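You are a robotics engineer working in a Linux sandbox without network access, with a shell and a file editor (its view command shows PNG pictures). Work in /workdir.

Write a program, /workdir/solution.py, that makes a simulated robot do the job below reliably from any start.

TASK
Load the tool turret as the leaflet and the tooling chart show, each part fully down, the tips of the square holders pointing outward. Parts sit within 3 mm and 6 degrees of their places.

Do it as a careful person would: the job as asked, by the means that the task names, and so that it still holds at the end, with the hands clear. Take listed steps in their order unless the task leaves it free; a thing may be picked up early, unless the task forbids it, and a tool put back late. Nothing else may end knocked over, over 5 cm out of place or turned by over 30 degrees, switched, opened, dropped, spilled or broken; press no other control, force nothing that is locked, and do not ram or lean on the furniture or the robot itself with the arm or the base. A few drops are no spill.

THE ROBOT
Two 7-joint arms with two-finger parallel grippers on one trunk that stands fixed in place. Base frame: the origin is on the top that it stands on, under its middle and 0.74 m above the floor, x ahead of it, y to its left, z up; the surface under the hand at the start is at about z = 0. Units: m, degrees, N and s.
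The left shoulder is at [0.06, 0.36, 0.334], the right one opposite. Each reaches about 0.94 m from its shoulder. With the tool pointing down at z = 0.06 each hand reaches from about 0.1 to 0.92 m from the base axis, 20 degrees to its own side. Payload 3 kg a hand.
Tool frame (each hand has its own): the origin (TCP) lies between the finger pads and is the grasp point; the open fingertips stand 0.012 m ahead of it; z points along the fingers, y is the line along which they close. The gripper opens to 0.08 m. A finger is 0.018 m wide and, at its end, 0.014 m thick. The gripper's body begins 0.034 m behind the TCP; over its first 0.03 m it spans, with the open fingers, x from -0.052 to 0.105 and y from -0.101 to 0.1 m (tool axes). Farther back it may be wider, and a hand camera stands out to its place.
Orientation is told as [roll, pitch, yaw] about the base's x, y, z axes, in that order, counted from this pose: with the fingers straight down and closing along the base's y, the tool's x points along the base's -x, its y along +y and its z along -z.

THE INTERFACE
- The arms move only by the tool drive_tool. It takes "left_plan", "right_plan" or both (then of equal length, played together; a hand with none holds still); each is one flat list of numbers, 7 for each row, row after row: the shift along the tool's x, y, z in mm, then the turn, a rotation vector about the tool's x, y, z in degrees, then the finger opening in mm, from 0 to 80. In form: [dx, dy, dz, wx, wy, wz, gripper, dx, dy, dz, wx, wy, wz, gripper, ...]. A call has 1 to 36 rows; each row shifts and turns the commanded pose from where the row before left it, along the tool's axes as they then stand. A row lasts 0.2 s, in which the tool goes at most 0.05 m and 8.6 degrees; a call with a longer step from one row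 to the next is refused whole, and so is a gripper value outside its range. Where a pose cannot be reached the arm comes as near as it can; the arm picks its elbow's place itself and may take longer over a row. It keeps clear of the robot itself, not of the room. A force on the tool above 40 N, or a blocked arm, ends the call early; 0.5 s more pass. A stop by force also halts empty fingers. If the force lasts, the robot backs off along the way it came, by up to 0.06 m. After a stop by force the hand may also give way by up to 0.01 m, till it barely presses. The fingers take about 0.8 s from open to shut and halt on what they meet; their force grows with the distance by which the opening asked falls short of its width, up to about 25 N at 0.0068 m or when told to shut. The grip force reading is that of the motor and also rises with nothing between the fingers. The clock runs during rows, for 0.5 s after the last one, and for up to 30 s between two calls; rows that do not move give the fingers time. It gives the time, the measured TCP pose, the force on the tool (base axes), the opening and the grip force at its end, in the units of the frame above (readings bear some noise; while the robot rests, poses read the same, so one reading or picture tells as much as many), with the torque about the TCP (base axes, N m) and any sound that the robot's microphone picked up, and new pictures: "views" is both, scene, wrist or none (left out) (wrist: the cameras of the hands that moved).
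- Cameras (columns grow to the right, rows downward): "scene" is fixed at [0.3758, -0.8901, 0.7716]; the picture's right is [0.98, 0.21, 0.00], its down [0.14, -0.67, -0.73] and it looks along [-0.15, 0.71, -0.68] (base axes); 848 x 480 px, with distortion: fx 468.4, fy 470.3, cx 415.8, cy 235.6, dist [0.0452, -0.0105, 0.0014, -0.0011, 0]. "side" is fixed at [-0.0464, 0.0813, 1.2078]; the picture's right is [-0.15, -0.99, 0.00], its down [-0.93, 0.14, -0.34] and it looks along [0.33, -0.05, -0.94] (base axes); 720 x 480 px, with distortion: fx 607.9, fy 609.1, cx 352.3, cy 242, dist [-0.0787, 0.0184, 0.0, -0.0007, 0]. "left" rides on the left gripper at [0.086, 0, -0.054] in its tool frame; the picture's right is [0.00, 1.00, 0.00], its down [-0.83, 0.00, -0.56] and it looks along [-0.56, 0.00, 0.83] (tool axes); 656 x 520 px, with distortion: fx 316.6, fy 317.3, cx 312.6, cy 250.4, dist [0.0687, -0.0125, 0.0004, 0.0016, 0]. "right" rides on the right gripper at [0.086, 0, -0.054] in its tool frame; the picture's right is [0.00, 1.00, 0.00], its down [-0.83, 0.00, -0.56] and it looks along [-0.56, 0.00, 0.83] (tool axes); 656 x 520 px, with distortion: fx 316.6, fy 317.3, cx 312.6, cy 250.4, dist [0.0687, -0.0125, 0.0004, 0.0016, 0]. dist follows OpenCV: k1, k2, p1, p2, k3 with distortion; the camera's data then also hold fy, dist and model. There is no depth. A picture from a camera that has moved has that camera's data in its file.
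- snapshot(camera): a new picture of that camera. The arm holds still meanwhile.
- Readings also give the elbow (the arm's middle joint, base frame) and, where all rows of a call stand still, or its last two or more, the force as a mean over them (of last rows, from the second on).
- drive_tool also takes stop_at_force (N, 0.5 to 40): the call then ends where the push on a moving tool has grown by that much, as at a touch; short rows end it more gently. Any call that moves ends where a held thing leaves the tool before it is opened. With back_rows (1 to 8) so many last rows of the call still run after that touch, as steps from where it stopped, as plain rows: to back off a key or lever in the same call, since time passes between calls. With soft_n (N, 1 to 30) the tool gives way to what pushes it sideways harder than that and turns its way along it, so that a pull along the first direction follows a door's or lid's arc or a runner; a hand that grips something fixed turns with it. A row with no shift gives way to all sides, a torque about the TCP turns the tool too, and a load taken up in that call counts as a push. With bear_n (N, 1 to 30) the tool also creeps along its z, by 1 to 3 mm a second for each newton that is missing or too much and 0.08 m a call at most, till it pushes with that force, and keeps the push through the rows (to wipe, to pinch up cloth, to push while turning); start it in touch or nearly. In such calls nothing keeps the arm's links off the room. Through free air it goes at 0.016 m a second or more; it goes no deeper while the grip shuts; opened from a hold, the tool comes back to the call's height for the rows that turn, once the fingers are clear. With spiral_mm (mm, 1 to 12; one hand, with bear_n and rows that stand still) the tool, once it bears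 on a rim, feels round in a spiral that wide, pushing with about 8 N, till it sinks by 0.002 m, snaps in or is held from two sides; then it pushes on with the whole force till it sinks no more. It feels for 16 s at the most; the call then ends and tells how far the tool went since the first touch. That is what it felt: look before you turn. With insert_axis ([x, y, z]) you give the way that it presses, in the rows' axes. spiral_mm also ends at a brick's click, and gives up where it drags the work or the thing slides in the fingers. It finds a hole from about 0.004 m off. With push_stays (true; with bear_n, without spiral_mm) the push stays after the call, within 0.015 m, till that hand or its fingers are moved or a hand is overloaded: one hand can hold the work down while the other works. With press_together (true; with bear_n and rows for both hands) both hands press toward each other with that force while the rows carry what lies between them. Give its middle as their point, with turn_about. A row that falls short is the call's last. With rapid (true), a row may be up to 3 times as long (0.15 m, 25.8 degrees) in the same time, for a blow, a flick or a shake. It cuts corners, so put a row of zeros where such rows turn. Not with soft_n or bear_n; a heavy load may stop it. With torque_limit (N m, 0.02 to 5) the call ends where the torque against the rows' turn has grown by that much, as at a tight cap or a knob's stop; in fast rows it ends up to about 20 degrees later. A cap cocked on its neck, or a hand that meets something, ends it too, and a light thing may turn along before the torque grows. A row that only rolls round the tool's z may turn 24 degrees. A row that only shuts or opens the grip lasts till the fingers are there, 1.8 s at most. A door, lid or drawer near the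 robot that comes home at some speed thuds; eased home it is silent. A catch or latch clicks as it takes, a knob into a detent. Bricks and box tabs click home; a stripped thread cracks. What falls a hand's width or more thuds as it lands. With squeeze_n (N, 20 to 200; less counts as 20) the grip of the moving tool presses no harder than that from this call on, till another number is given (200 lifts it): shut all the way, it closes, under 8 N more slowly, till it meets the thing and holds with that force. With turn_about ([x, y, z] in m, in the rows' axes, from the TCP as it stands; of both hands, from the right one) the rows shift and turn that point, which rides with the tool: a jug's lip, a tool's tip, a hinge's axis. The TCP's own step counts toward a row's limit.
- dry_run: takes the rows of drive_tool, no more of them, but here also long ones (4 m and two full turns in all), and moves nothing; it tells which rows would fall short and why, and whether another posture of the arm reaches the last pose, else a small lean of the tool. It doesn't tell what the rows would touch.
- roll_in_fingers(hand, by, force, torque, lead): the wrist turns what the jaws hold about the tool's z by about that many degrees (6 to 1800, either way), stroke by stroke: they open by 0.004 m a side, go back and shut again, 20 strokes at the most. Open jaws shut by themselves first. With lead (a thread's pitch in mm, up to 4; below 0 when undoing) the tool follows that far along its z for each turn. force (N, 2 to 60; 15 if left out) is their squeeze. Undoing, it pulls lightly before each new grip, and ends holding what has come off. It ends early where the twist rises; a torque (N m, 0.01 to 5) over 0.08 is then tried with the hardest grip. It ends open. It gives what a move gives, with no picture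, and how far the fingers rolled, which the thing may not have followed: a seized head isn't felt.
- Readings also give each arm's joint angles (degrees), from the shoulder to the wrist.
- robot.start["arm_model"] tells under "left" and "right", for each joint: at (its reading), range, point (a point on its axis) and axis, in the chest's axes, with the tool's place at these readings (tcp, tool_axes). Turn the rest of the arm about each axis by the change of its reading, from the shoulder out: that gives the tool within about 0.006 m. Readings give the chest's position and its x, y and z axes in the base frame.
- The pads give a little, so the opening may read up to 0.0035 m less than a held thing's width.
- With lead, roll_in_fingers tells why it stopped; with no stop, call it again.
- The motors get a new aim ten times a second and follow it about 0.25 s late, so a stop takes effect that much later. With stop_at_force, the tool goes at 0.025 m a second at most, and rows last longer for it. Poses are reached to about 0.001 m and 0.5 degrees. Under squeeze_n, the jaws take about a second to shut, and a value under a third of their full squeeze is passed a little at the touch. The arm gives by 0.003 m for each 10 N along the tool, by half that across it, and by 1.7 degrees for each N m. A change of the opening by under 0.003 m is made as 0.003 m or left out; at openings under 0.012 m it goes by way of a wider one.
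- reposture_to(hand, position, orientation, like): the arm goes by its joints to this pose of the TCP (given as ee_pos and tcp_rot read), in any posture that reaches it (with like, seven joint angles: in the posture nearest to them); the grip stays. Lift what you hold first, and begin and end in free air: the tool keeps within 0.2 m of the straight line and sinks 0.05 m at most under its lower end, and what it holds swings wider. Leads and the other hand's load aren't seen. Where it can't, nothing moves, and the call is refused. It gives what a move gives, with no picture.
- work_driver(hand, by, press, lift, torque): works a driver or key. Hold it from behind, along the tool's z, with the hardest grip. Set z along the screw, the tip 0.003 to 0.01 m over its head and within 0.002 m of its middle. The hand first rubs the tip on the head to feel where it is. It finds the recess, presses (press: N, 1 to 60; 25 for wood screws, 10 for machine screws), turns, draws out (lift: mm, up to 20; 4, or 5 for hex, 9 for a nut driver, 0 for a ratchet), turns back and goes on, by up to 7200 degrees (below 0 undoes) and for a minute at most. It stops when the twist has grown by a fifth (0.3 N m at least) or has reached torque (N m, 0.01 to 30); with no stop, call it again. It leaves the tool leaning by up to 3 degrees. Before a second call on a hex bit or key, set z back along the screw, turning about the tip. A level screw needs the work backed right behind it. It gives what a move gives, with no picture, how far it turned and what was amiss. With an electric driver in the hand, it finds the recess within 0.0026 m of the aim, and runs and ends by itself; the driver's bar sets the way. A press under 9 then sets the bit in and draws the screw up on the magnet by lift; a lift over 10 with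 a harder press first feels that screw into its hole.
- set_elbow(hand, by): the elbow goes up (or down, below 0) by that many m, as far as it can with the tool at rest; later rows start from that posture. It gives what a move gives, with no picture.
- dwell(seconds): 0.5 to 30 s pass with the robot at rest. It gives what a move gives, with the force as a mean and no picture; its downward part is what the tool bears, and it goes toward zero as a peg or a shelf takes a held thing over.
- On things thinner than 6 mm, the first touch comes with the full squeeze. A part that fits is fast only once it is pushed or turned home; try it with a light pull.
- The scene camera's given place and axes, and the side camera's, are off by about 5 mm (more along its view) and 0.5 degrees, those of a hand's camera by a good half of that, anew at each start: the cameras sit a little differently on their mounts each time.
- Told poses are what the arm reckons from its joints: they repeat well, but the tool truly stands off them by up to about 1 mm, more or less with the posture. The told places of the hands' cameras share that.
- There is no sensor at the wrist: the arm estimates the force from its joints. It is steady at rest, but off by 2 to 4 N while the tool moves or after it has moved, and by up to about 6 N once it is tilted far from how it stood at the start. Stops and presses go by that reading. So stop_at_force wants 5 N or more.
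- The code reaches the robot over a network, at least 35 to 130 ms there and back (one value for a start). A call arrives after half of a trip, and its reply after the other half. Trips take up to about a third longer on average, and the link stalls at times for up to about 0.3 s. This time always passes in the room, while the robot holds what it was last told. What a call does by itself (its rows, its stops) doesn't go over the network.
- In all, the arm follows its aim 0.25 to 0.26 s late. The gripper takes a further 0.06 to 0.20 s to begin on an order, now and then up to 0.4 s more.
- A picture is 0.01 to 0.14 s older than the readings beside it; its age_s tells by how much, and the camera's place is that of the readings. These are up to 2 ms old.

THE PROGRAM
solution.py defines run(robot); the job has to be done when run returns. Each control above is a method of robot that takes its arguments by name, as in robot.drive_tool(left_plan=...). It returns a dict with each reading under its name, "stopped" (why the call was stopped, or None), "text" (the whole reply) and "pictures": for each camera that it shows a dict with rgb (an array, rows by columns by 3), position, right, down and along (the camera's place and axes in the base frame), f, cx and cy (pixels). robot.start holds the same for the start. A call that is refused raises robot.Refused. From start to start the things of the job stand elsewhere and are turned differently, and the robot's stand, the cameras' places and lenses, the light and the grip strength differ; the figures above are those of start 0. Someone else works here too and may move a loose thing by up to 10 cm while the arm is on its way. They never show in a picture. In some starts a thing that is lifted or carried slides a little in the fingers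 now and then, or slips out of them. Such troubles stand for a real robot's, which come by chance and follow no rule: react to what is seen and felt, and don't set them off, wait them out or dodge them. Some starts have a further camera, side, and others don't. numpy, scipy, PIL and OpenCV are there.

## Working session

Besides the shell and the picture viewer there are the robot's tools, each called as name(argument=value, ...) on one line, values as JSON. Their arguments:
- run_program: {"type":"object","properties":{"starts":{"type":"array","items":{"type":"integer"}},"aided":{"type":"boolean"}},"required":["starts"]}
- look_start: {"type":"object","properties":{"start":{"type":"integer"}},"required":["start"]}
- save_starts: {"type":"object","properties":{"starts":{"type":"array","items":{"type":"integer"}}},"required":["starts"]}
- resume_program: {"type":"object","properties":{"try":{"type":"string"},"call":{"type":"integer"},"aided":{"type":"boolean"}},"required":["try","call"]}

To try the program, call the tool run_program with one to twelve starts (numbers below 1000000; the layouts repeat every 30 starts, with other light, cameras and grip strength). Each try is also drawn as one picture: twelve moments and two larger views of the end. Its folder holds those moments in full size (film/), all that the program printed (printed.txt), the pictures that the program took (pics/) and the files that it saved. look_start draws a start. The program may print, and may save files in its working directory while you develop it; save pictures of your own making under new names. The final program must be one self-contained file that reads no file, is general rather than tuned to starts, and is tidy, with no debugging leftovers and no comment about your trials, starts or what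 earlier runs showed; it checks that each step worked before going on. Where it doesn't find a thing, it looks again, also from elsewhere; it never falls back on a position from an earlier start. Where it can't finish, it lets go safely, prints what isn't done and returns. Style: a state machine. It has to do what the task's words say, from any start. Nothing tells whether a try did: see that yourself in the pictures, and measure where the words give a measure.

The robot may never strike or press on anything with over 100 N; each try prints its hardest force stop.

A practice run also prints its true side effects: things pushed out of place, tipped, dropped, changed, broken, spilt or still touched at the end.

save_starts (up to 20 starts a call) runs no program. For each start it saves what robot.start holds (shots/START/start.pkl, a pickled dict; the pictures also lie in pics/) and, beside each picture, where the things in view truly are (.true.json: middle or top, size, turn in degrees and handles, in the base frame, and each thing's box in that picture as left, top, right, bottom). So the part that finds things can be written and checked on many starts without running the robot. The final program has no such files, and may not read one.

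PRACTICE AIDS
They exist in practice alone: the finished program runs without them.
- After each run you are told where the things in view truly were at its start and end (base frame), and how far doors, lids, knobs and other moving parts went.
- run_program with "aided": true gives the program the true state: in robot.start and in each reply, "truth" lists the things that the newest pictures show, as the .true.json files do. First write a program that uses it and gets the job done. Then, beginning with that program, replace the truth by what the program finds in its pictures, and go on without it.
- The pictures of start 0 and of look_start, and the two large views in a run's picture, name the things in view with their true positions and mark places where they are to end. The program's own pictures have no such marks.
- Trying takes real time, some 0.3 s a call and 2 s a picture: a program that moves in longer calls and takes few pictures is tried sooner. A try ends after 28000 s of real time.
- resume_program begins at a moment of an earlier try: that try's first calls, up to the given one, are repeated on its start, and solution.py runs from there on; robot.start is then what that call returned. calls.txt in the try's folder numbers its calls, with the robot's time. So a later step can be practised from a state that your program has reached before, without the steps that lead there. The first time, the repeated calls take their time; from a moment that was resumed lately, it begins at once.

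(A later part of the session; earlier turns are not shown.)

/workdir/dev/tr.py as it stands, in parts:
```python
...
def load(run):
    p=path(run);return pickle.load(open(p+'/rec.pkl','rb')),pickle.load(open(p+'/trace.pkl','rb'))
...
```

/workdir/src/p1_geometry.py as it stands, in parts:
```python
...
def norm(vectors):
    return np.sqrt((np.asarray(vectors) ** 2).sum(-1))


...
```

```bash
cd /workdir/dev; export OMP_NUM_THREADS=1 OPENBLAS_NUM_THREADS=1; cat > mt3.py <<'E'
import pickle,numpy as np
np.set_printoptions(precision=2,suppress=True,linewidth=190)
D=pickle.load(open('/tmp/m1.pkl','rb'))+pickle.load(open('/tmp/m2.pkl','rb'))
print(len(D))
def merit(v): return v[3]*v[2]**2
from collections import defaultdict
base=defaultdict(list)
for run,i,k,v,e,alts in D:
    if e is None: continue
    good=e[0]<4 and e[1]<5
    if good: base[k].append(v[2:])
    if not alts: 
        if not good: print('   noalt',run,i,k,np.array(v[2:]),np.array(e))
        continue
    A=[a for a in alts if a[2]<0.012]
    if not A: continue
    b=max(A,key=lambda a:merit(a[0]));ratio=merit(b[0])/(merit(v)+1e-6)
    if (good and ratio>1.2) or not good:
        print('GOOD' if good else 'bad ',run,i,k,np.array(v[2:]),np.array(e),'->',np.array(b[0][2:]),'ratio %.2f swing %.0f pad %.1f'%(ratio,b[1],b[2]*1000),np.array(b[3]),'d %.1f'%(np.linalg.norm(b[4])*1000))
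for k,x in base.items(): print(k,len(x),np.percentile(x,[0,5,50],0).T.ravel())
E
python mt3.py | cut -c1-170
```

```text
702
GOOD 016_start13 204 round holder [0.94 0.57] [0.41 0.22] -> [0.96 0.67] ratio 1.24 swing 0 pad -13.9 [2.6  0.43] d 2.3
GOOD 016_start13 207 round holder [0.94 0.57] [0.69 0.14] -> [0.96 0.69] ratio 1.26 swing 1 pad -14.0 [1.71 0.52] d 1.9
GOOD 016_start13 245 round holder [0.81 0.53] [0.63 0.1 ] -> [0.94 0.5 ] ratio 1.28 swing 21 pad -2.4 [18.25 21.37] d 18.3
GOOD 016_start13 249 round holder [0.93 0.52] [0.85 0.2 ] -> [0.95 0.62] ratio 1.21 swing 2 pad -14.7 [1.   1.91] d 1.0
GOOD 016_start13 290 sleeve [0.93 0.55] [1.27 0.26] -> [0.96 0.65] ratio 1.27 swing 36 pad 8.0 [13.56 36.21] d 12.5
GOOD 016_start22 61 square holder [0.6  0.49] [1.23 0.5 ] -> [0.91 0.35] ratio 1.61 swing 180 pad -12.1 [ 6.51 82.55] d 22.1
GOOD 016_start22 83 square holder [0.58 0.57] [0.99 0.1 ] -> [0.9  0.34] ratio 1.44 swing 180 pad -13.4 [ 6.28 82.22] d 20.6
GOOD 016_start22 86 square holder [0.64 0.57] [0.8  0.22] -> [0.96 0.31] ratio 1.23 swing 100 pad -13.7 [26.99 79.83] d 20.8
bad  016_start22 146 round holder [0.91 0.3 ] [18.63 47.86] -> [0.97 0.78] ratio 2.96 swing 49 pad -3.4 [1.26 0.42] d 19.1
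bad  016_start22 149 round holder [0.92 0.38] [19.25 48.9 ] -> [0.97 0.81] ratio 2.39 swing 49 pad -3.7 [0.56 0.36] d 18.9
GOOD 016_start3 79 square holder [0.81 0.59] [0.83 0.14] -> [0.88 0.63] ratio 1.24 swing 0 pad -13.0 [0.92 0.36] d 0.8
GOOD 016_start8 66 square holder [0.62 0.55] [1.69 0.1 ] -> [0.73 0.49] ratio 1.26 swing 6 pad -9.3 [5.27 6.49] d 5.3
GOOD 016_start8 80 square holder [0.51 0.49] [1.08 0.6 ] -> [0.88 0.3 ] ratio 1.84 swing 41 pad 6.8 [ 9.99 40.46] d 11.4
   noalt 018_start100 212 square holder [0.96 0.73] [17.15  0.1 ]
   noalt 018_start100 215 square holder [0.92 0.71] [16.83  0.  ]
   noalt 018_start100 218 square holder [0.92 0.7 ] [18.05  0.  ]
   noalt 018_start100 232 square holder [0.94 0.63] [17.61  0.1 ]
   noalt 018_start100 236 square holder [0.96 0.62] [17.65  0.18]
   noalt 018_start100 239 square holder [0.96 0.63] [17.98  0.18]
GOOD 018_start100 324 round holder [0.95 0.58] [2.19 0.22] -> [0.97 0.69] ratio 1.23 swing 1 pad -13.1 [0.8  0.56] d 1.4
GOOD 018_start100 335 round holder [0.95 0.57] [2.05 1.64] -> [0.96 0.68] ratio 1.24 swing 2 pad -12.8 [0.47 0.01] d 2.1
GOOD 018_start100 349 round holder [0.94 0.49] [2.69 0.24] -> [0.98 0.69] ratio 1.50 swing 0 pad -11.0 [0.51 0.29] d 3.0
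GOOD 018_start100 351 round holder [0.96 0.53] [3.31 0.28] -> [0.97 0.67] ratio 1.32 swing 0 pad -11.9 [1.25 0.71] d 2.1
GOOD 018_start100 354 round holder [0.96 0.49] [3.02 0.78] -> [0.98 0.63] ratio 1.33 swing 0 pad -11.4 [0.95 0.9 ] d 2.9
GOOD 018_start100 363 round holder [0.95 0.54] [3.02 0.  ] -> [0.96 0.68] ratio 1.29 swing 1 pad -10.6 [0.86 0.38] d 2.5
bad  018_start100 382 round holder [0.91 0.49] [4.01 0.78] -> [0.94 0.57] ratio 1.24 swing 1 pad -10.8 [1.81 0.4 ] d 2.5
GOOD 018_start100 385 round holder [0.92 0.52] [3.69 0.9 ] -> [0.95 0.63] ratio 1.29 swing 1 pad -11.0 [1.88 0.41] d 2.1
GOOD 018_start100 457 round holder [0.95 0.56] [2.89 1.02] -> [0.97 0.66] ratio 1.21 swing 4 pad -11.9 [1.26 1.7 ] d 2.1
GOOD 018_start100 463 round holder [0.93 0.47] [2.69 2.  ] -> [0.95 0.6 ] ratio 1.33 swing 4 pad -12.1 [1.13 2.07] d 2.1
GOOD 018_start100 478 round holder [0.95 0.52] [2.57 0.14] -> [0.96 0.61] ratio 1.21 swing 1 pad -14.2 [1.49 0.94] d 1.3
GOOD 018_start100 482 round holder [0.95 0.57] [2.54 0.2 ] -> [0.96 0.69] ratio 1.26 swing 1 pad -13.8 [0.72 0.72] d 2.0
GOOD 018_start100 493 round holder [0.93 0.57] [2.08 0.31] -> [0.95 0.67] ratio 1.22 swing 2 pad -12.9 [1.37 0.72] d 1.8
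GOOD 018_start100 495 round holder [0.93 0.54] [2.6  1.78] -> [0.95 0.65] ratio 1.26 swing 2 pad -13.1 [0.86 0.04] d 2.1
GOOD 018_start100 498 round holder [0.95 0.54] [1.88 1.78] -> [0.96 0.67] ratio 1.27 swing 2 pad -13.0 [0.78 0.2 ] d 2.0
GOOD 018_start100 506 round holder [0.94 0.5 ] [2.84 0.52] -> [0.95 0.6 ] ratio 1.23 swing 0 pad -12.6 [1.52 0.66] d 2.0
GOOD 018_start100 508 round holder [0.93 0.47] [2.54 0.  ] -> [0.95 0.57] ratio 1.27 swing 0 pad -12.4 [0.56 0.06] d 2.5
GOOD 018_start100 511 round holder [0.94 0.51] [2.35 0.1 ] -> [0.96 0.63] ratio 1.29 swing 0 pad -12.4 [0.71 0.37] d 3.1
GOOD 018_start100 522 round holder [0.95 0.51] [3.71 0.7 ] -> [0.97 0.68] ratio 1.39 swing 1 pad -11.3 [0.93 0.09] d 3.3
GOOD 018_start100 525 round holder [0.96 0.48] [2.83 0.8 ] -> [0.97 0.69] ratio 1.47 swing 0 pad -11.9 [0.63 0.46] d 3.4
GOOD 018_start100 867 stock stop [0.68 0.57] [0.58 0.1 ] -> [0.93 0.4 ] ratio 1.35 swing 38 pad -3.0 [12.27 37.93] d 12.0
GOOD 018_start100 870 stock stop [0.68 0.59] [0.5 0.1] -> [0.88 0.45] ratio 1.31 swing 20 pad -5.7 [ 7.85 20.27] d 8.0
GOOD 018_start101 111 square holder [0.62 0.52] [0.38 0.14] -> [0.93 0.32] ratio 1.36 swing 83 pad 4.7 [20.88 82.62] d 21.3
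GOOD 018_start101 266 square holder [0.92 0.52] [2.17 4.78] -> [0.93 0.67] ratio 1.33 swing 4 pad 2.5 [0.81 1.17] d 1.7
GOOD 018_start101 308 round holder [0.9  0.56] [1.72 0.2 ] -> [0.95 0.62] ratio 1.21 swing 3 pad -13.4 [1.36 2.85] d 1.1
GOOD 018_start101 510 round holder [0.95 0.57] [2.46 0.14] -> [0.95 0.68] ratio 1.22 swing 1 pad -13.8 [1.16 1.35] d 1.4
GOOD 018_start101 611 sleeve [0.91 0.51] [0.7  0.87] -> [0.95 0.69] ratio 1.46 swing 35 pad 8.1 [11.89 33.64] d 12.1
GOOD 018_start101 614 sleeve [0.94 0.57] [0.26 0.9 ] -> [0.96 0.71] ratio 1.27 swing 36 pad 6.5 [11.72 35.27] d 11.5
GOOD 018_start101 851 boring bar [0.88 0.53] [2.35 4.  ] -> [0.9  0.63] ratio 1.26 swing 3 pad -2.4 [1.33 1.14] d 1.3
GOOD 018_start102 64 square holder [0.42 0.44] [1.37 0.22] -> [0.92 0.27] ratio 3.00 swing 125 pad -7.5 [27.12 55.04] d 19.3
GOOD 018_start102 131 square holder [0.73 0.56] [1.64 0.43] -> [0.94 0.57] ratio 1.71 swing 107 pad -10.7 [29.4 73.5] d 21.3
GOOD 018_start102 270 square holder [0.36 0.49] [0.66 0.  ] -> [0.95 0.4 ] ratio 5.78 swing 110 pad -3.3 [18.33 69.59] d 18.4
GOOD 018_start102 297 square holder [0.51 0.4 ] [1.44 0.5 ] -> [0.94 0.22] ratio 1.86 swing 73 pad -14.1 [23.62 73.74] d 16.2
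GOOD 018_start102 373 square holder [0.55 0.46] [0.7 0. ] -> [0.95 0.27] ratio 1.78 swing 102 pad -12.6 [31.68 77.73] d 25.4
GOOD 018_start102 376 square holder [0.57 0.47] [0.97 0.22] -> [0.91 0.32] ratio 1.78 swing 110 pad -11.3 [31.77 72.36] d 19.1
GOOD 018_start102 623 round holder [0.74 0.48] [0.96 0.66] -> [0.81 0.5 ] ratio 1.22 swing 39 pad -2.8 [21.44 38.15] d 21.1
GOOD 018_start102 626 round holder [0.74 0.5 ] [0.77 0.62] -> [0.76 0.57] ratio 1.20 swing 3 pad -7.0 [2.34 2.75] d 2.2
GOOD 018_start102 671 round holder [0.69 0.52] [1.6 0.1] -> [0.74 0.58] ratio 1.29 swing 18 pad -9.4 [ 8.12 17.43] d 8.5
GOOD 018_start102 695 round holder [0.76 0.43] [1.19 0.19] -> [0.92 0.46] ratio 1.54 swing 5 pad 1.5 [10.08  4.89] d 9.5
bad  018_start102 699 round holder [0.68 0.36] [11.2  16.52] -> [0.92 0.54] ratio 2.83 swing 13 pad -3.3 [2.95 4.21] d 10.3
bad  018_start102 702 round holder [0.46 0.32] [29.17 49.68] -> [0.67 0.59] ratio 3.82 swing 50 pad -0.6 [1.87 2.7 ] d 28.9
bad  018_start102 707 round holder [0.42 0.37] [30.6  51.92] -> [0.72 0.63] ratio 5.05 swing 53 pad -0.1 [0.81 1.56] d 30.2
bad  018_start102 709 round holder [0.52 0.31] [31.63 53.92] -> [0.84 0.4 ] ratio 3.31 swing 53 pad -9.0 [14.34  3.71] d 22.8
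bad  018_start102 712 round holder [0.43 0.31] [31.51 53.92] -> [0.82 0.4 ] ratio 4.75 swing 51 pad -8.3 [15.67  5.  ] d 23.8
bad  018_start102 717 round holder [0.37 0.35] [32.01 52.69] -> [0.81 0.48] ratio 6.71 swing 9 pad 10.0 [11.21 45.01] d 31.6
bad  018_start102 719 round holder [0.44 0.32] [31.55 54.96] -> [0.9  0.32] ratio 4.28 swing 11 pad 11.4 [ 5.79 44.03] d 26.2
bad  018_start102 722 round holder [0.41 0.31] [31.79 54.89] -> [0.79 0.39] ratio 4.62 swing 9 pad 7.8 [12.8  46.72] d 31.9
bad  018_start102 727 round holder [0.42 0.33] [31.97 53.63] -> [0.87 0.39] ratio 5.11 swing 11 pad 11.9 [ 5.54 42.77] d 26.5
bad  018_start102 729 round holder [0.45 0.31] [31.33 54.82] -> [0.9  0.37] ratio 4.74 swing 15 pad 7.6 [12.83 40.57] d 28.1
bad  018_start102 732 round holder [0.42 0.24] [32.27 54.67] -> [0.9  0.39] ratio 7.62 swing 17 pad 6.5 [16.76 38.66] d 29.9
bad  018_start102 737 round holder [0.43 0.35] [31.97 54.94] -> [0.77 0.62] ratio 5.63 swing 58 pad 1.9 [1.19 0.07] d 32.4
bad  018_start102 739 round holder [0.45 0.22] [31.78 55.94] -> [0.93 0.33] ratio 6.57 swing 12 pad 11.2 [ 5.98 44.41] d 26.3
bad  018_start102 742 round holder [0.45 0.3 ] [32.3  55.89] -> [0.92 0.36] ratio 5.00 swing 12 pad 10.8 [ 6.3  44.25] d 26.9
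bad  018_start102 747 round holder [0.41 0.34] [32.69 54.73] -> [0.9 0.4] ratio 5.65 swing 13 pad 10.6 [ 7.13 42.38] d 26.9
bad  018_start102 749 round holder [0.47 0.29] [32.04 55.78] -> [0.83 0.4 ] ratio 4.17 swing 54 pad -8.7 [14.8   5.25] d 22.9
bad  018_start102 752 round holder [0.45 0.31] [33.25 55.99] -> [0.92 0.36] ratio 4.82 swing 13 pad 10.4 [ 7.14 43.86] d 27.4
bad  018_start102 757 round holder [0.38 0.35] [32.63 54.99] -> [0.74 0.42] ratio 4.52 swing 62 pad -3.7 [4.44 3.49] d 30.1
bad  018_start102 759 round holder [0.45 0.29] [31.77 55.98] -> [0.92 0.37] ratio 5.23 swing 12 pad 10.8 [ 5.96 44.5 ] d 26.3
bad  018_start102 762 round holder [0.42 0.3 ] [32.37 55.94] -> [0.9  0.35] ratio 5.48 swing 13 pad 10.3 [ 7.02 43.96] d 27.3
GOOD 018_start102 800 round holder [0.91 0.53] [1.62 0.2 ] -> [0.92 0.67] ratio 1.26 swing 0 pad -12.4 [1.2  0.21] d 1.8
GOOD 018_start102 821 round holder [0.86 0.55] [1.86 0.13] -> [0.92 0.58] ratio 1.22 swing 35 pad -9.5 [17.97 35.07] d 18.6
GOOD 018_start104 200 square holder [0.89 0.58] [2.   0.31] -> [0.92 0.72] ratio 1.30 swing 0 pad -5.9 [0.9  0.39] d 1.6
GOOD 018_start104 202 square holder [0.92 0.58] [2.33 0.14] -> [0.94 0.69] ratio 1.26 swing 0 pad -5.7 [0.97 0.29] d 1.6
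GOOD 018_start104 261 square holder [0.51 0.48] [1.21 0.1 ] -> [0.82 0.32] ratio 1.74 swing 92 pad -0.2 [15.92 87.95] d 15.4
GOOD 018_start104 307 round holder [0.86 0.45] [0.43 0.22] -> [0.91 0.51] ratio 1.29 swing 130 pad -14.8 [31.28 50.16] d 31.2
GOOD 018_start104 310 round holder [0.81 0.46] [0.73 0.2 ] -> [0.88 0.52] ratio 1.32 swing 127 pad -11.8 [28.99 53.37] d 28.9
GOOD 018_start104 970 twist drill [0.72 0.53] [1.62 0.31] -> [0.83 0.56] ratio 1.42 swing 5 pad -0.4 [24.99  5.12] d 24.7
GOOD 018_start104 996 twist drill [0.85 0.37] [1.8  0.03] -> [0.92 0.49] ratio 1.56 swing 8 pad -0.9 [8.67 8.16] d 8.4
bad  018_start104 1000 twist drill [0.78 0.27] [21.64  4.81] -> [0.77 0.42] ratio 1.56 swing 4 pad 3.2 [20.9  0.9] d 5.6
bad  018_start104 1005 twist drill [0.78 0.3 ] [22.16  5.72] -> [0.78 0.42] ratio 1.38 swing 5 pad 3.4 [20.85  1.48] d 5.8
bad  018_start104 1007 twist drill [0.69 0.24] [21.3   5.81] -> [0.67 0.28] ratio 1.13 swing 4 pad 3.3 [19.99  1.8 ] d 5.7
bad  018_start104 1010 twist drill [0.83 0.16] [21.98 11.83] -> [0.83 0.27] ratio 1.64 swing 178 pad 4.6 [18.8  5.5] d 7.6
bad  022_start123 220 red stopper [0.84 0.6 ] [ 1.35 10.7 ] -> [0.83 0.55] ratio 0.91 swing 7 pad 0.0 [2.68 3.95] d 3.2
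bad  022_start123 222 red stopper [0.85 0.58] [ 3.25 10.7 ] -> [0.83 0.59] ratio 0.97 swing 3 pad 0.7 [2.36 7.65] d 2.5
bad  022_start123 225 red stopper [0.85 0.54] [ 3.66 11.2 ] -> [0.89 0.6 ] ratio 1.23 swing 2 pad 5.1 [ 5.29 13.46] d 6.3
bad  022_start123 256 red stopper [0.85 0.53] [ 0.56 11.1 ] -> [0.81 0.61] ratio 1.05 swing 13 pad 2.0 [4.21 1.87] d 4.4
bad  022_start123 269 red stopper [0.95 0.49] [ 2.99 10.75] -> [0.9  0.79] ratio 1.47 swing 13 pad 0.1 [1.57 2.03] d 1.5
bad  022_start123 272 red stopper [0.95 0.53] [ 2.87 10.72] -> [0.92 0.84] ratio 1.51 swing 7 pad -2.2 [3.02 3.46] d 1.5
   noalt 022_start123 282 red stopper [0.94 0.65] [2.3  6.79]
   noalt 022_start123 285 red stopper [0.94 0.67] [2.76 6.77]
GOOD 022_start123 508 twist drill [0.86 0.55] [2.13 0.31] -> [0.92 0.63] ratio 1.32 swing 2 pad -1.5 [7.31 1.67] d 5.2
GOOD 022_start124 90 square holder [0.59 0.5 ] [1.2  0.32] -> [0.79 0.34] ratio 1.20 swing 97 pad -8.7 [23.93 82.66] d 22.4
GOOD 022_start124 99 square holder [0.55 0.52] [0.2  0.68] -> [0.78 0.35] ratio 1.36 swing 97 pad -8.2 [23.61 82.15] d 22.6
GOOD 022_start124 182 round holder [0.92 0.58] [1.31 0.14] -> [0.93 0.69] ratio 1.21 swing 2 pad -13.3 [0.35 1.75] d 1.5
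GOOD 022_start128 180 round holder [0.88 0.53] [1.11 0.29] -> [0.91 0.63] ratio 1.28 swing 0 pad -11.8 [2.78 0.3 ] d 2.5
GOOD 022_start128 355 twist drill [0.79 0.57] [2.85 0.69] -> [0.88 0.6 ] ratio 1.28 swing 0 pad -4.7 [10.31  0.91] d 10.8
GOOD 022_start142 65 square holder [0.6  0.58] [1.01 0.4 ] -> [0.97 0.31] ratio 1.38 swing 76 pad -11.4 [25.52 76.73] d 20.0
bad  022_start142 205 round holder [0.92 0.39] [24.25 52.9 ] -> [0.97 0.85] ratio 2.42 swing 53 pad -2.2 [1.23 0.21] d 23.4
GOOD 022_start143 77 square holder [0.57 0.5 ] [1.24 0.41] -> [0.88 0.26] ratio 1.22 swing 69 pad -11.6 [24.4  69.29] d 18.2
bad  022_start143 221 red stopper [0.9  0.42] [ 2.54 10.  ] -> [0.95 0.52] ratio 1.37 swing 27 pad 3.8 [1.05 3.06] d 3.5
bad  022_start143 231 red stopper [0.84 0.39] [ 0.27 29.72] -> [0.91 0.52] ratio 1.56 swing 27 pad 5.1 [2.54 3.36] d 2.6
bad  022_start143 234 red stopper [0.85 0.4 ] [ 0.57 29.72] -> [0.88 0.56] ratio 1.51 swing 27 pad 4.5 [1.69 3.26] d 1.2
bad  022_start143 242 red stopper [0.65 0.16] [ 8.92 55.54] -> [0.87 0.41] ratio 4.47 swing 70 pad 8.8 [13.08 14.3 ] d 18.0
bad  022_start143 247 red stopper [0.62 0.23] [ 8.8  55.82] -> [0.85 0.36] ratio 2.84 swing 69 pad 8.3 [12.29 13.12] d 17.5
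bad  022_start143 338 red stopper [0.63 0.21] [18.94 57.1 ] -> [0.94 0.5 ] ratio 5.43 swing 52 pad 9.3 [8.22 4.99] d 27.1
bad  022_start143 341 red stopper [0.6 0.3] [18.21 56.9 ] -> [0.92 0.42] ratio 3.38 swing 54 pad 9.7 [10.53  2.61] d 28.5
bad  022_start143 346 red stopper [0.64 0.29] [17.52 50.7 ] -> [0.94 0.39] ratio 2.95 swing 43 pad 11.5 [13.46  7.66] d 30.6
bad  022_start143 348 red stopper [0.64 0.28] [17.71 49.8 ] -> [0.94 0.41] ratio 3.17 swing 44 pad 10.8 [12.16  6.12] d 29.5
bad  022_start143 353 red stopper [0.69 0.24] [15.32 44.  ] -> [0.94 0.41] ratio 3.24 swing 41 pad 7.9 [9.65 3.23] d 24.5
bad  022_start143 355 red stopper [0.67 0.24] [15.8 43.9] -> [0.9  0.45] ratio 3.28 swing 28 pad 3.7 [ 5.1  16.55] d 20.2
bad  022_start143 360 red stopper [0.66 0.25] [15.98 43.8 ] -> [0.89 0.43] ratio 3.25 swing 27 pad 3.3 [ 4.63 16.89] d 19.8
bad  022_start143 362 red stopper [0.69 0.26] [15.88 43.  ] -> [0.91 0.48] ratio 3.08 swing 28 pad 3.5 [ 4.76 15.46] d 20.3
bad  022_start143 368 red stopper [0.72 0.29] [12.75 30.8 ] -> [0.93 0.49] ratio 2.85 swing 22 pad 4.8 [10.26  9.17] d 21.9
bad  022_start143 370 red stopper [0.74 0.33] [13.  30.9] -> [0.93 0.45] ratio 2.16 swing 21 pad 4.4 [9.31 9.79] d 21.0
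GOOD 022_start143 452 round holder [0.87 0.45] [0.74 0.2 ] -> [0.87 0.55] ratio 1.24 swing 1 pad -14.4 [0.68 1.69] d 0.7
GOOD 022_start143 486 round holder [0.85 0.49] [1.63 0.  ] -> [0.94 0.52] ratio 1.29 swing 19 pad -7.6 [11.84 18.61] d 11.4
bad  022_start143 492 round holder [0.55 0.34] [15.53 29.9 ] -> [0.96 0.57] ratio 5.12 swing 25 pad 1.6 [4.12 6.02] d 18.1
bad  022_start143 495 round holder [0.54 0.33] [16.14 30.9 ] -> [0.92 0.76] ratio 6.66 swing 32 pad -1.0 [0.48 0.15] d 16.2
bad  022_start143 779 red stopper [0.86 0.56] [5.08 7.79] -> [0.93 0.7 ] ratio 1.47 swing 10 pad 5.1 [2.39 1.71] d 6.6
bad  022_start143 785 red stopper [0.89 0.55] [3.39 8.97] -> [0.96 0.8 ] ratio 1.66 swing 12 pad 4.8 [2.31 2.79] d 5.7
bad  022_start143 788 red stopper [0.9  0.58] [3.41 9.  ] -> [0.95 0.72] ratio 1.42 swing 4 pad 1.4 [0.82 4.88] d 2.9
GOOD 022_start143 801 red stopper [0.89 0.57] [1.63 3.86] -> [0.91 0.72] ratio 1.31 swing 3 pad 1.1 [1.53 0.8 ] d 2.3
GOOD 022_start146 142 square holder [0.47 0.55] [0.6  0.22] -> [0.94 0.43] ratio 3.23 swing 180 pad -11.7 [ 2.8  81.37] d 18.9
GOOD 022_start146 145 square holder [0.59 0.56] [0.78 0.14] -> [0.92 0.37] ratio 1.61 swing 36 pad -5.7 [ 7.03 36.05] d 7.0
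GOOD 022_start146 228 round holder [0.95 0.5 ] [0.4  0.13] -> [0.95 0.61] ratio 1.22 swing 2 pad -14.7 [0.98 1.51] d 0.9
GOOD 022_start146 425 round holder [0.85 0.37] [0.95 0.2 ] -> [0.99 0.36] ratio 1.33 swing 12 pad -7.5 [ 4.25 12.09] d 5.2
GOOD 022_start146 466 sleeve [0.91 0.51] [1.08 0.65] -> [0.97 0.67] ratio 1.48 swing 33 pad 9.1 [13.39 32.13] d 12.3
GOOD 022_start146 469 sleeve [0.96 0.54] [0.49 0.83] -> [0.98 0.66] ratio 1.27 swing 32 pad 9.2 [12.61 31.41] d 12.4
   noalt 022_start146 591 twist drill [0.91 0.67] [4.03 0.72]
round holder 258 [0.69 0.86 0.95 0.37 0.48 0.61]
square holder 108 [0.36 0.51 0.8  0.4  0.46 0.57]
red stopper 99 [0.84 0.89 0.93 0.57 0.63 0.77]
sleeve 63 [0.89 0.89 0.93 0.51 0.56 0.68]
stock stop 35 [0.59 0.68 0.88 0.57 0.61 0.71]
boring bar 29 [0.81 0.84 0.9  0.53 0.57 0.67]
reamer 24 [0.95 0.96 0.98 0.65 0.69 0.73]
twist drill 22 [0.72 0.79 0.87 0.37 0.53 0.61]
```

```bash
cd /workdir/dev; export OMP_NUM_THREADS=1 OPENBLAS_NUM_THREADS=1; cat > mt3.py <<'E'
import pickle,numpy as np
np.set_printoptions(precision=2,suppress=True,linewidth=190)
D=pickle.load(open('/tmp/m1.pkl','rb'))+pickle.load(open('/tmp/m2.pkl','rb'))
for run,i,k,v,e,alts in D:
    if e is None or not alts: continue
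    good=e[0]<4 and e[1]<5
    best=v[3]*(1+0.6*v[3]);b=None
    for a in alts:
        m=a[0][3]-15*max(a[2]-0.004,0)+0.3*min(a[0][2]-v[2],0.0)
        if m>best and a[0][2]>v[2]-0.05: best,b=m,a
    if b is None:
        if not good: print('bad  kept',run,i,k,np.array(v[2:]),np.array(e))
    elif not (b[3][0]<3 and b[3][1]<3 and good): print('GOOD' if good else 'bad ',run,i,k,np.array(v[2:]),np.array(e),'->',np.array(b[0][2:]),'swing %.0f pad %.1f'%(b[1],b[2]*1000),np.array(b[3]))
E
python mt3.py | grep -v "018_start102 7[0-9][0-9]" | cut -c1-170
```

```text
bad  016_start22 146 round holder [0.91 0.3 ] [18.63 47.86] -> [0.97 0.78] swing 49 pad -3.4 [1.26 0.42]
bad  016_start22 149 round holder [0.92 0.38] [19.25 48.9 ] -> [0.97 0.81] swing 49 pad -3.7 [0.56 0.36]
bad  kept 018_start100 382 round holder [0.91 0.49] [4.01 0.78]
bad  018_start102 699 round holder [0.68 0.36] [11.2  16.52] -> [0.92 0.54] swing 13 pad -3.3 [2.95 4.21]
GOOD 018_start104 996 twist drill [0.85 0.37] [1.8  0.03] -> [0.92 0.49] swing 8 pad -0.9 [8.67 8.16]
bad  018_start104 1000 twist drill [0.78 0.27] [21.64  4.81] -> [0.77 0.42] swing 4 pad 3.2 [20.9  0.9]
bad  018_start104 1005 twist drill [0.78 0.3 ] [22.16  5.72] -> [0.78 0.42] swing 5 pad 3.4 [20.85  1.48]
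bad  018_start104 1007 twist drill [0.69 0.24] [21.3   5.81] -> [0.67 0.28] swing 4 pad 3.3 [19.99  1.8 ]
bad  018_start104 1010 twist drill [0.83 0.16] [21.98 11.83] -> [0.83 0.27] swing 178 pad 4.6 [18.8  5.5]
bad  kept 022_start123 220 red stopper [0.84 0.6 ] [ 1.35 10.7 ]
bad  kept 022_start123 222 red stopper [0.85 0.58] [ 3.25 10.7 ]
bad  kept 022_start123 225 red stopper [0.85 0.54] [ 3.66 11.2 ]
bad  kept 022_start123 256 red stopper [0.85 0.53] [ 0.56 11.1 ]
bad  022_start123 269 red stopper [0.95 0.49] [ 2.99 10.75] -> [0.9  0.79] swing 13 pad 0.1 [1.57 2.03]
bad  022_start123 272 red stopper [0.95 0.53] [ 2.87 10.72] -> [0.92 0.84] swing 7 pad -2.2 [3.02 3.46]
bad  022_start142 205 round holder [0.92 0.39] [24.25 52.9 ] -> [0.97 0.85] swing 53 pad -2.2 [1.23 0.21]
bad  022_start143 221 red stopper [0.9  0.42] [ 2.54 10.  ] -> [0.94 0.52] swing 27 pad 3.6 [0.87 3.04]
bad  022_start143 231 red stopper [0.84 0.39] [ 0.27 29.72] -> [0.91 0.52] swing 27 pad 5.1 [2.53 3.29]
bad  022_start143 234 red stopper [0.85 0.4 ] [ 0.57 29.72] -> [0.87 0.56] swing 27 pad 4.5 [1.72 3.2 ]
bad  022_start143 242 red stopper [0.65 0.16] [ 8.92 55.54] -> [0.87 0.41] swing 70 pad 8.8 [13.08 14.3 ]
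bad  kept 022_start143 244 red stopper [0.63 0.17] [ 9.11 55.75]
bad  022_start143 247 red stopper [0.62 0.23] [ 8.8  55.82] -> [0.85 0.36] swing 69 pad 8.3 [12.29 13.12]
bad  022_start143 338 red stopper [0.63 0.21] [18.94 57.1 ] -> [0.93 0.5 ] swing 52 pad 8.1 [6.65 4.69]
bad  022_start143 341 red stopper [0.6 0.3] [18.21 56.9 ] -> [0.82 0.5 ] swing 82 pad -1.7 [15.39 25.46]
bad  022_start143 346 red stopper [0.64 0.29] [17.52 50.7 ] -> [0.82 0.45] swing 80 pad -1.0 [16.11 29.06]
bad  022_start143 348 red stopper [0.64 0.28] [17.71 49.8 ] -> [0.8  0.48] swing 81 pad 0.1 [17.37 30.69]
bad  022_start143 353 red stopper [0.69 0.24] [15.32 44.  ] -> [0.78 0.47] swing 58 pad 3.5 [13.02 14.07]
bad  022_start143 355 red stopper [0.67 0.24] [15.8 43.9] -> [0.79 0.48] swing 58 pad 3.4 [13.24 14.17]
bad  022_start143 360 red stopper [0.66 0.25] [15.98 43.8 ] -> [0.77 0.44] swing 81 pad 1.7 [17.13 36.72]
bad  022_start143 362 red stopper [0.69 0.26] [15.88 43.  ] -> [0.91 0.48] swing 28 pad 3.5 [ 4.76 15.46]
bad  022_start143 368 red stopper [0.72 0.29] [12.75 30.8 ] -> [0.93 0.49] swing 22 pad 4.8 [10.26  9.17]
bad  022_start143 370 red stopper [0.74 0.33] [13.  30.9] -> [0.93 0.45] swing 21 pad 4.4 [9.31 9.79]
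bad  022_start143 492 round holder [0.55 0.34] [15.53 29.9 ] -> [0.96 0.57] swing 25 pad 1.6 [4.12 6.02]
bad  022_start143 495 round holder [0.54 0.33] [16.14 30.9 ] -> [0.92 0.76] swing 32 pad -1.0 [0.48 0.15]
bad  kept 022_start143 779 red stopper [0.86 0.56] [5.08 7.79]
bad  022_start143 785 red stopper [0.89 0.55] [3.39 8.97] -> [0.96 0.8 ] swing 12 pad 4.8 [2.31 2.79]
bad  kept 022_start143 788 red stopper [0.9  0.58] [3.41 9.  ]
```

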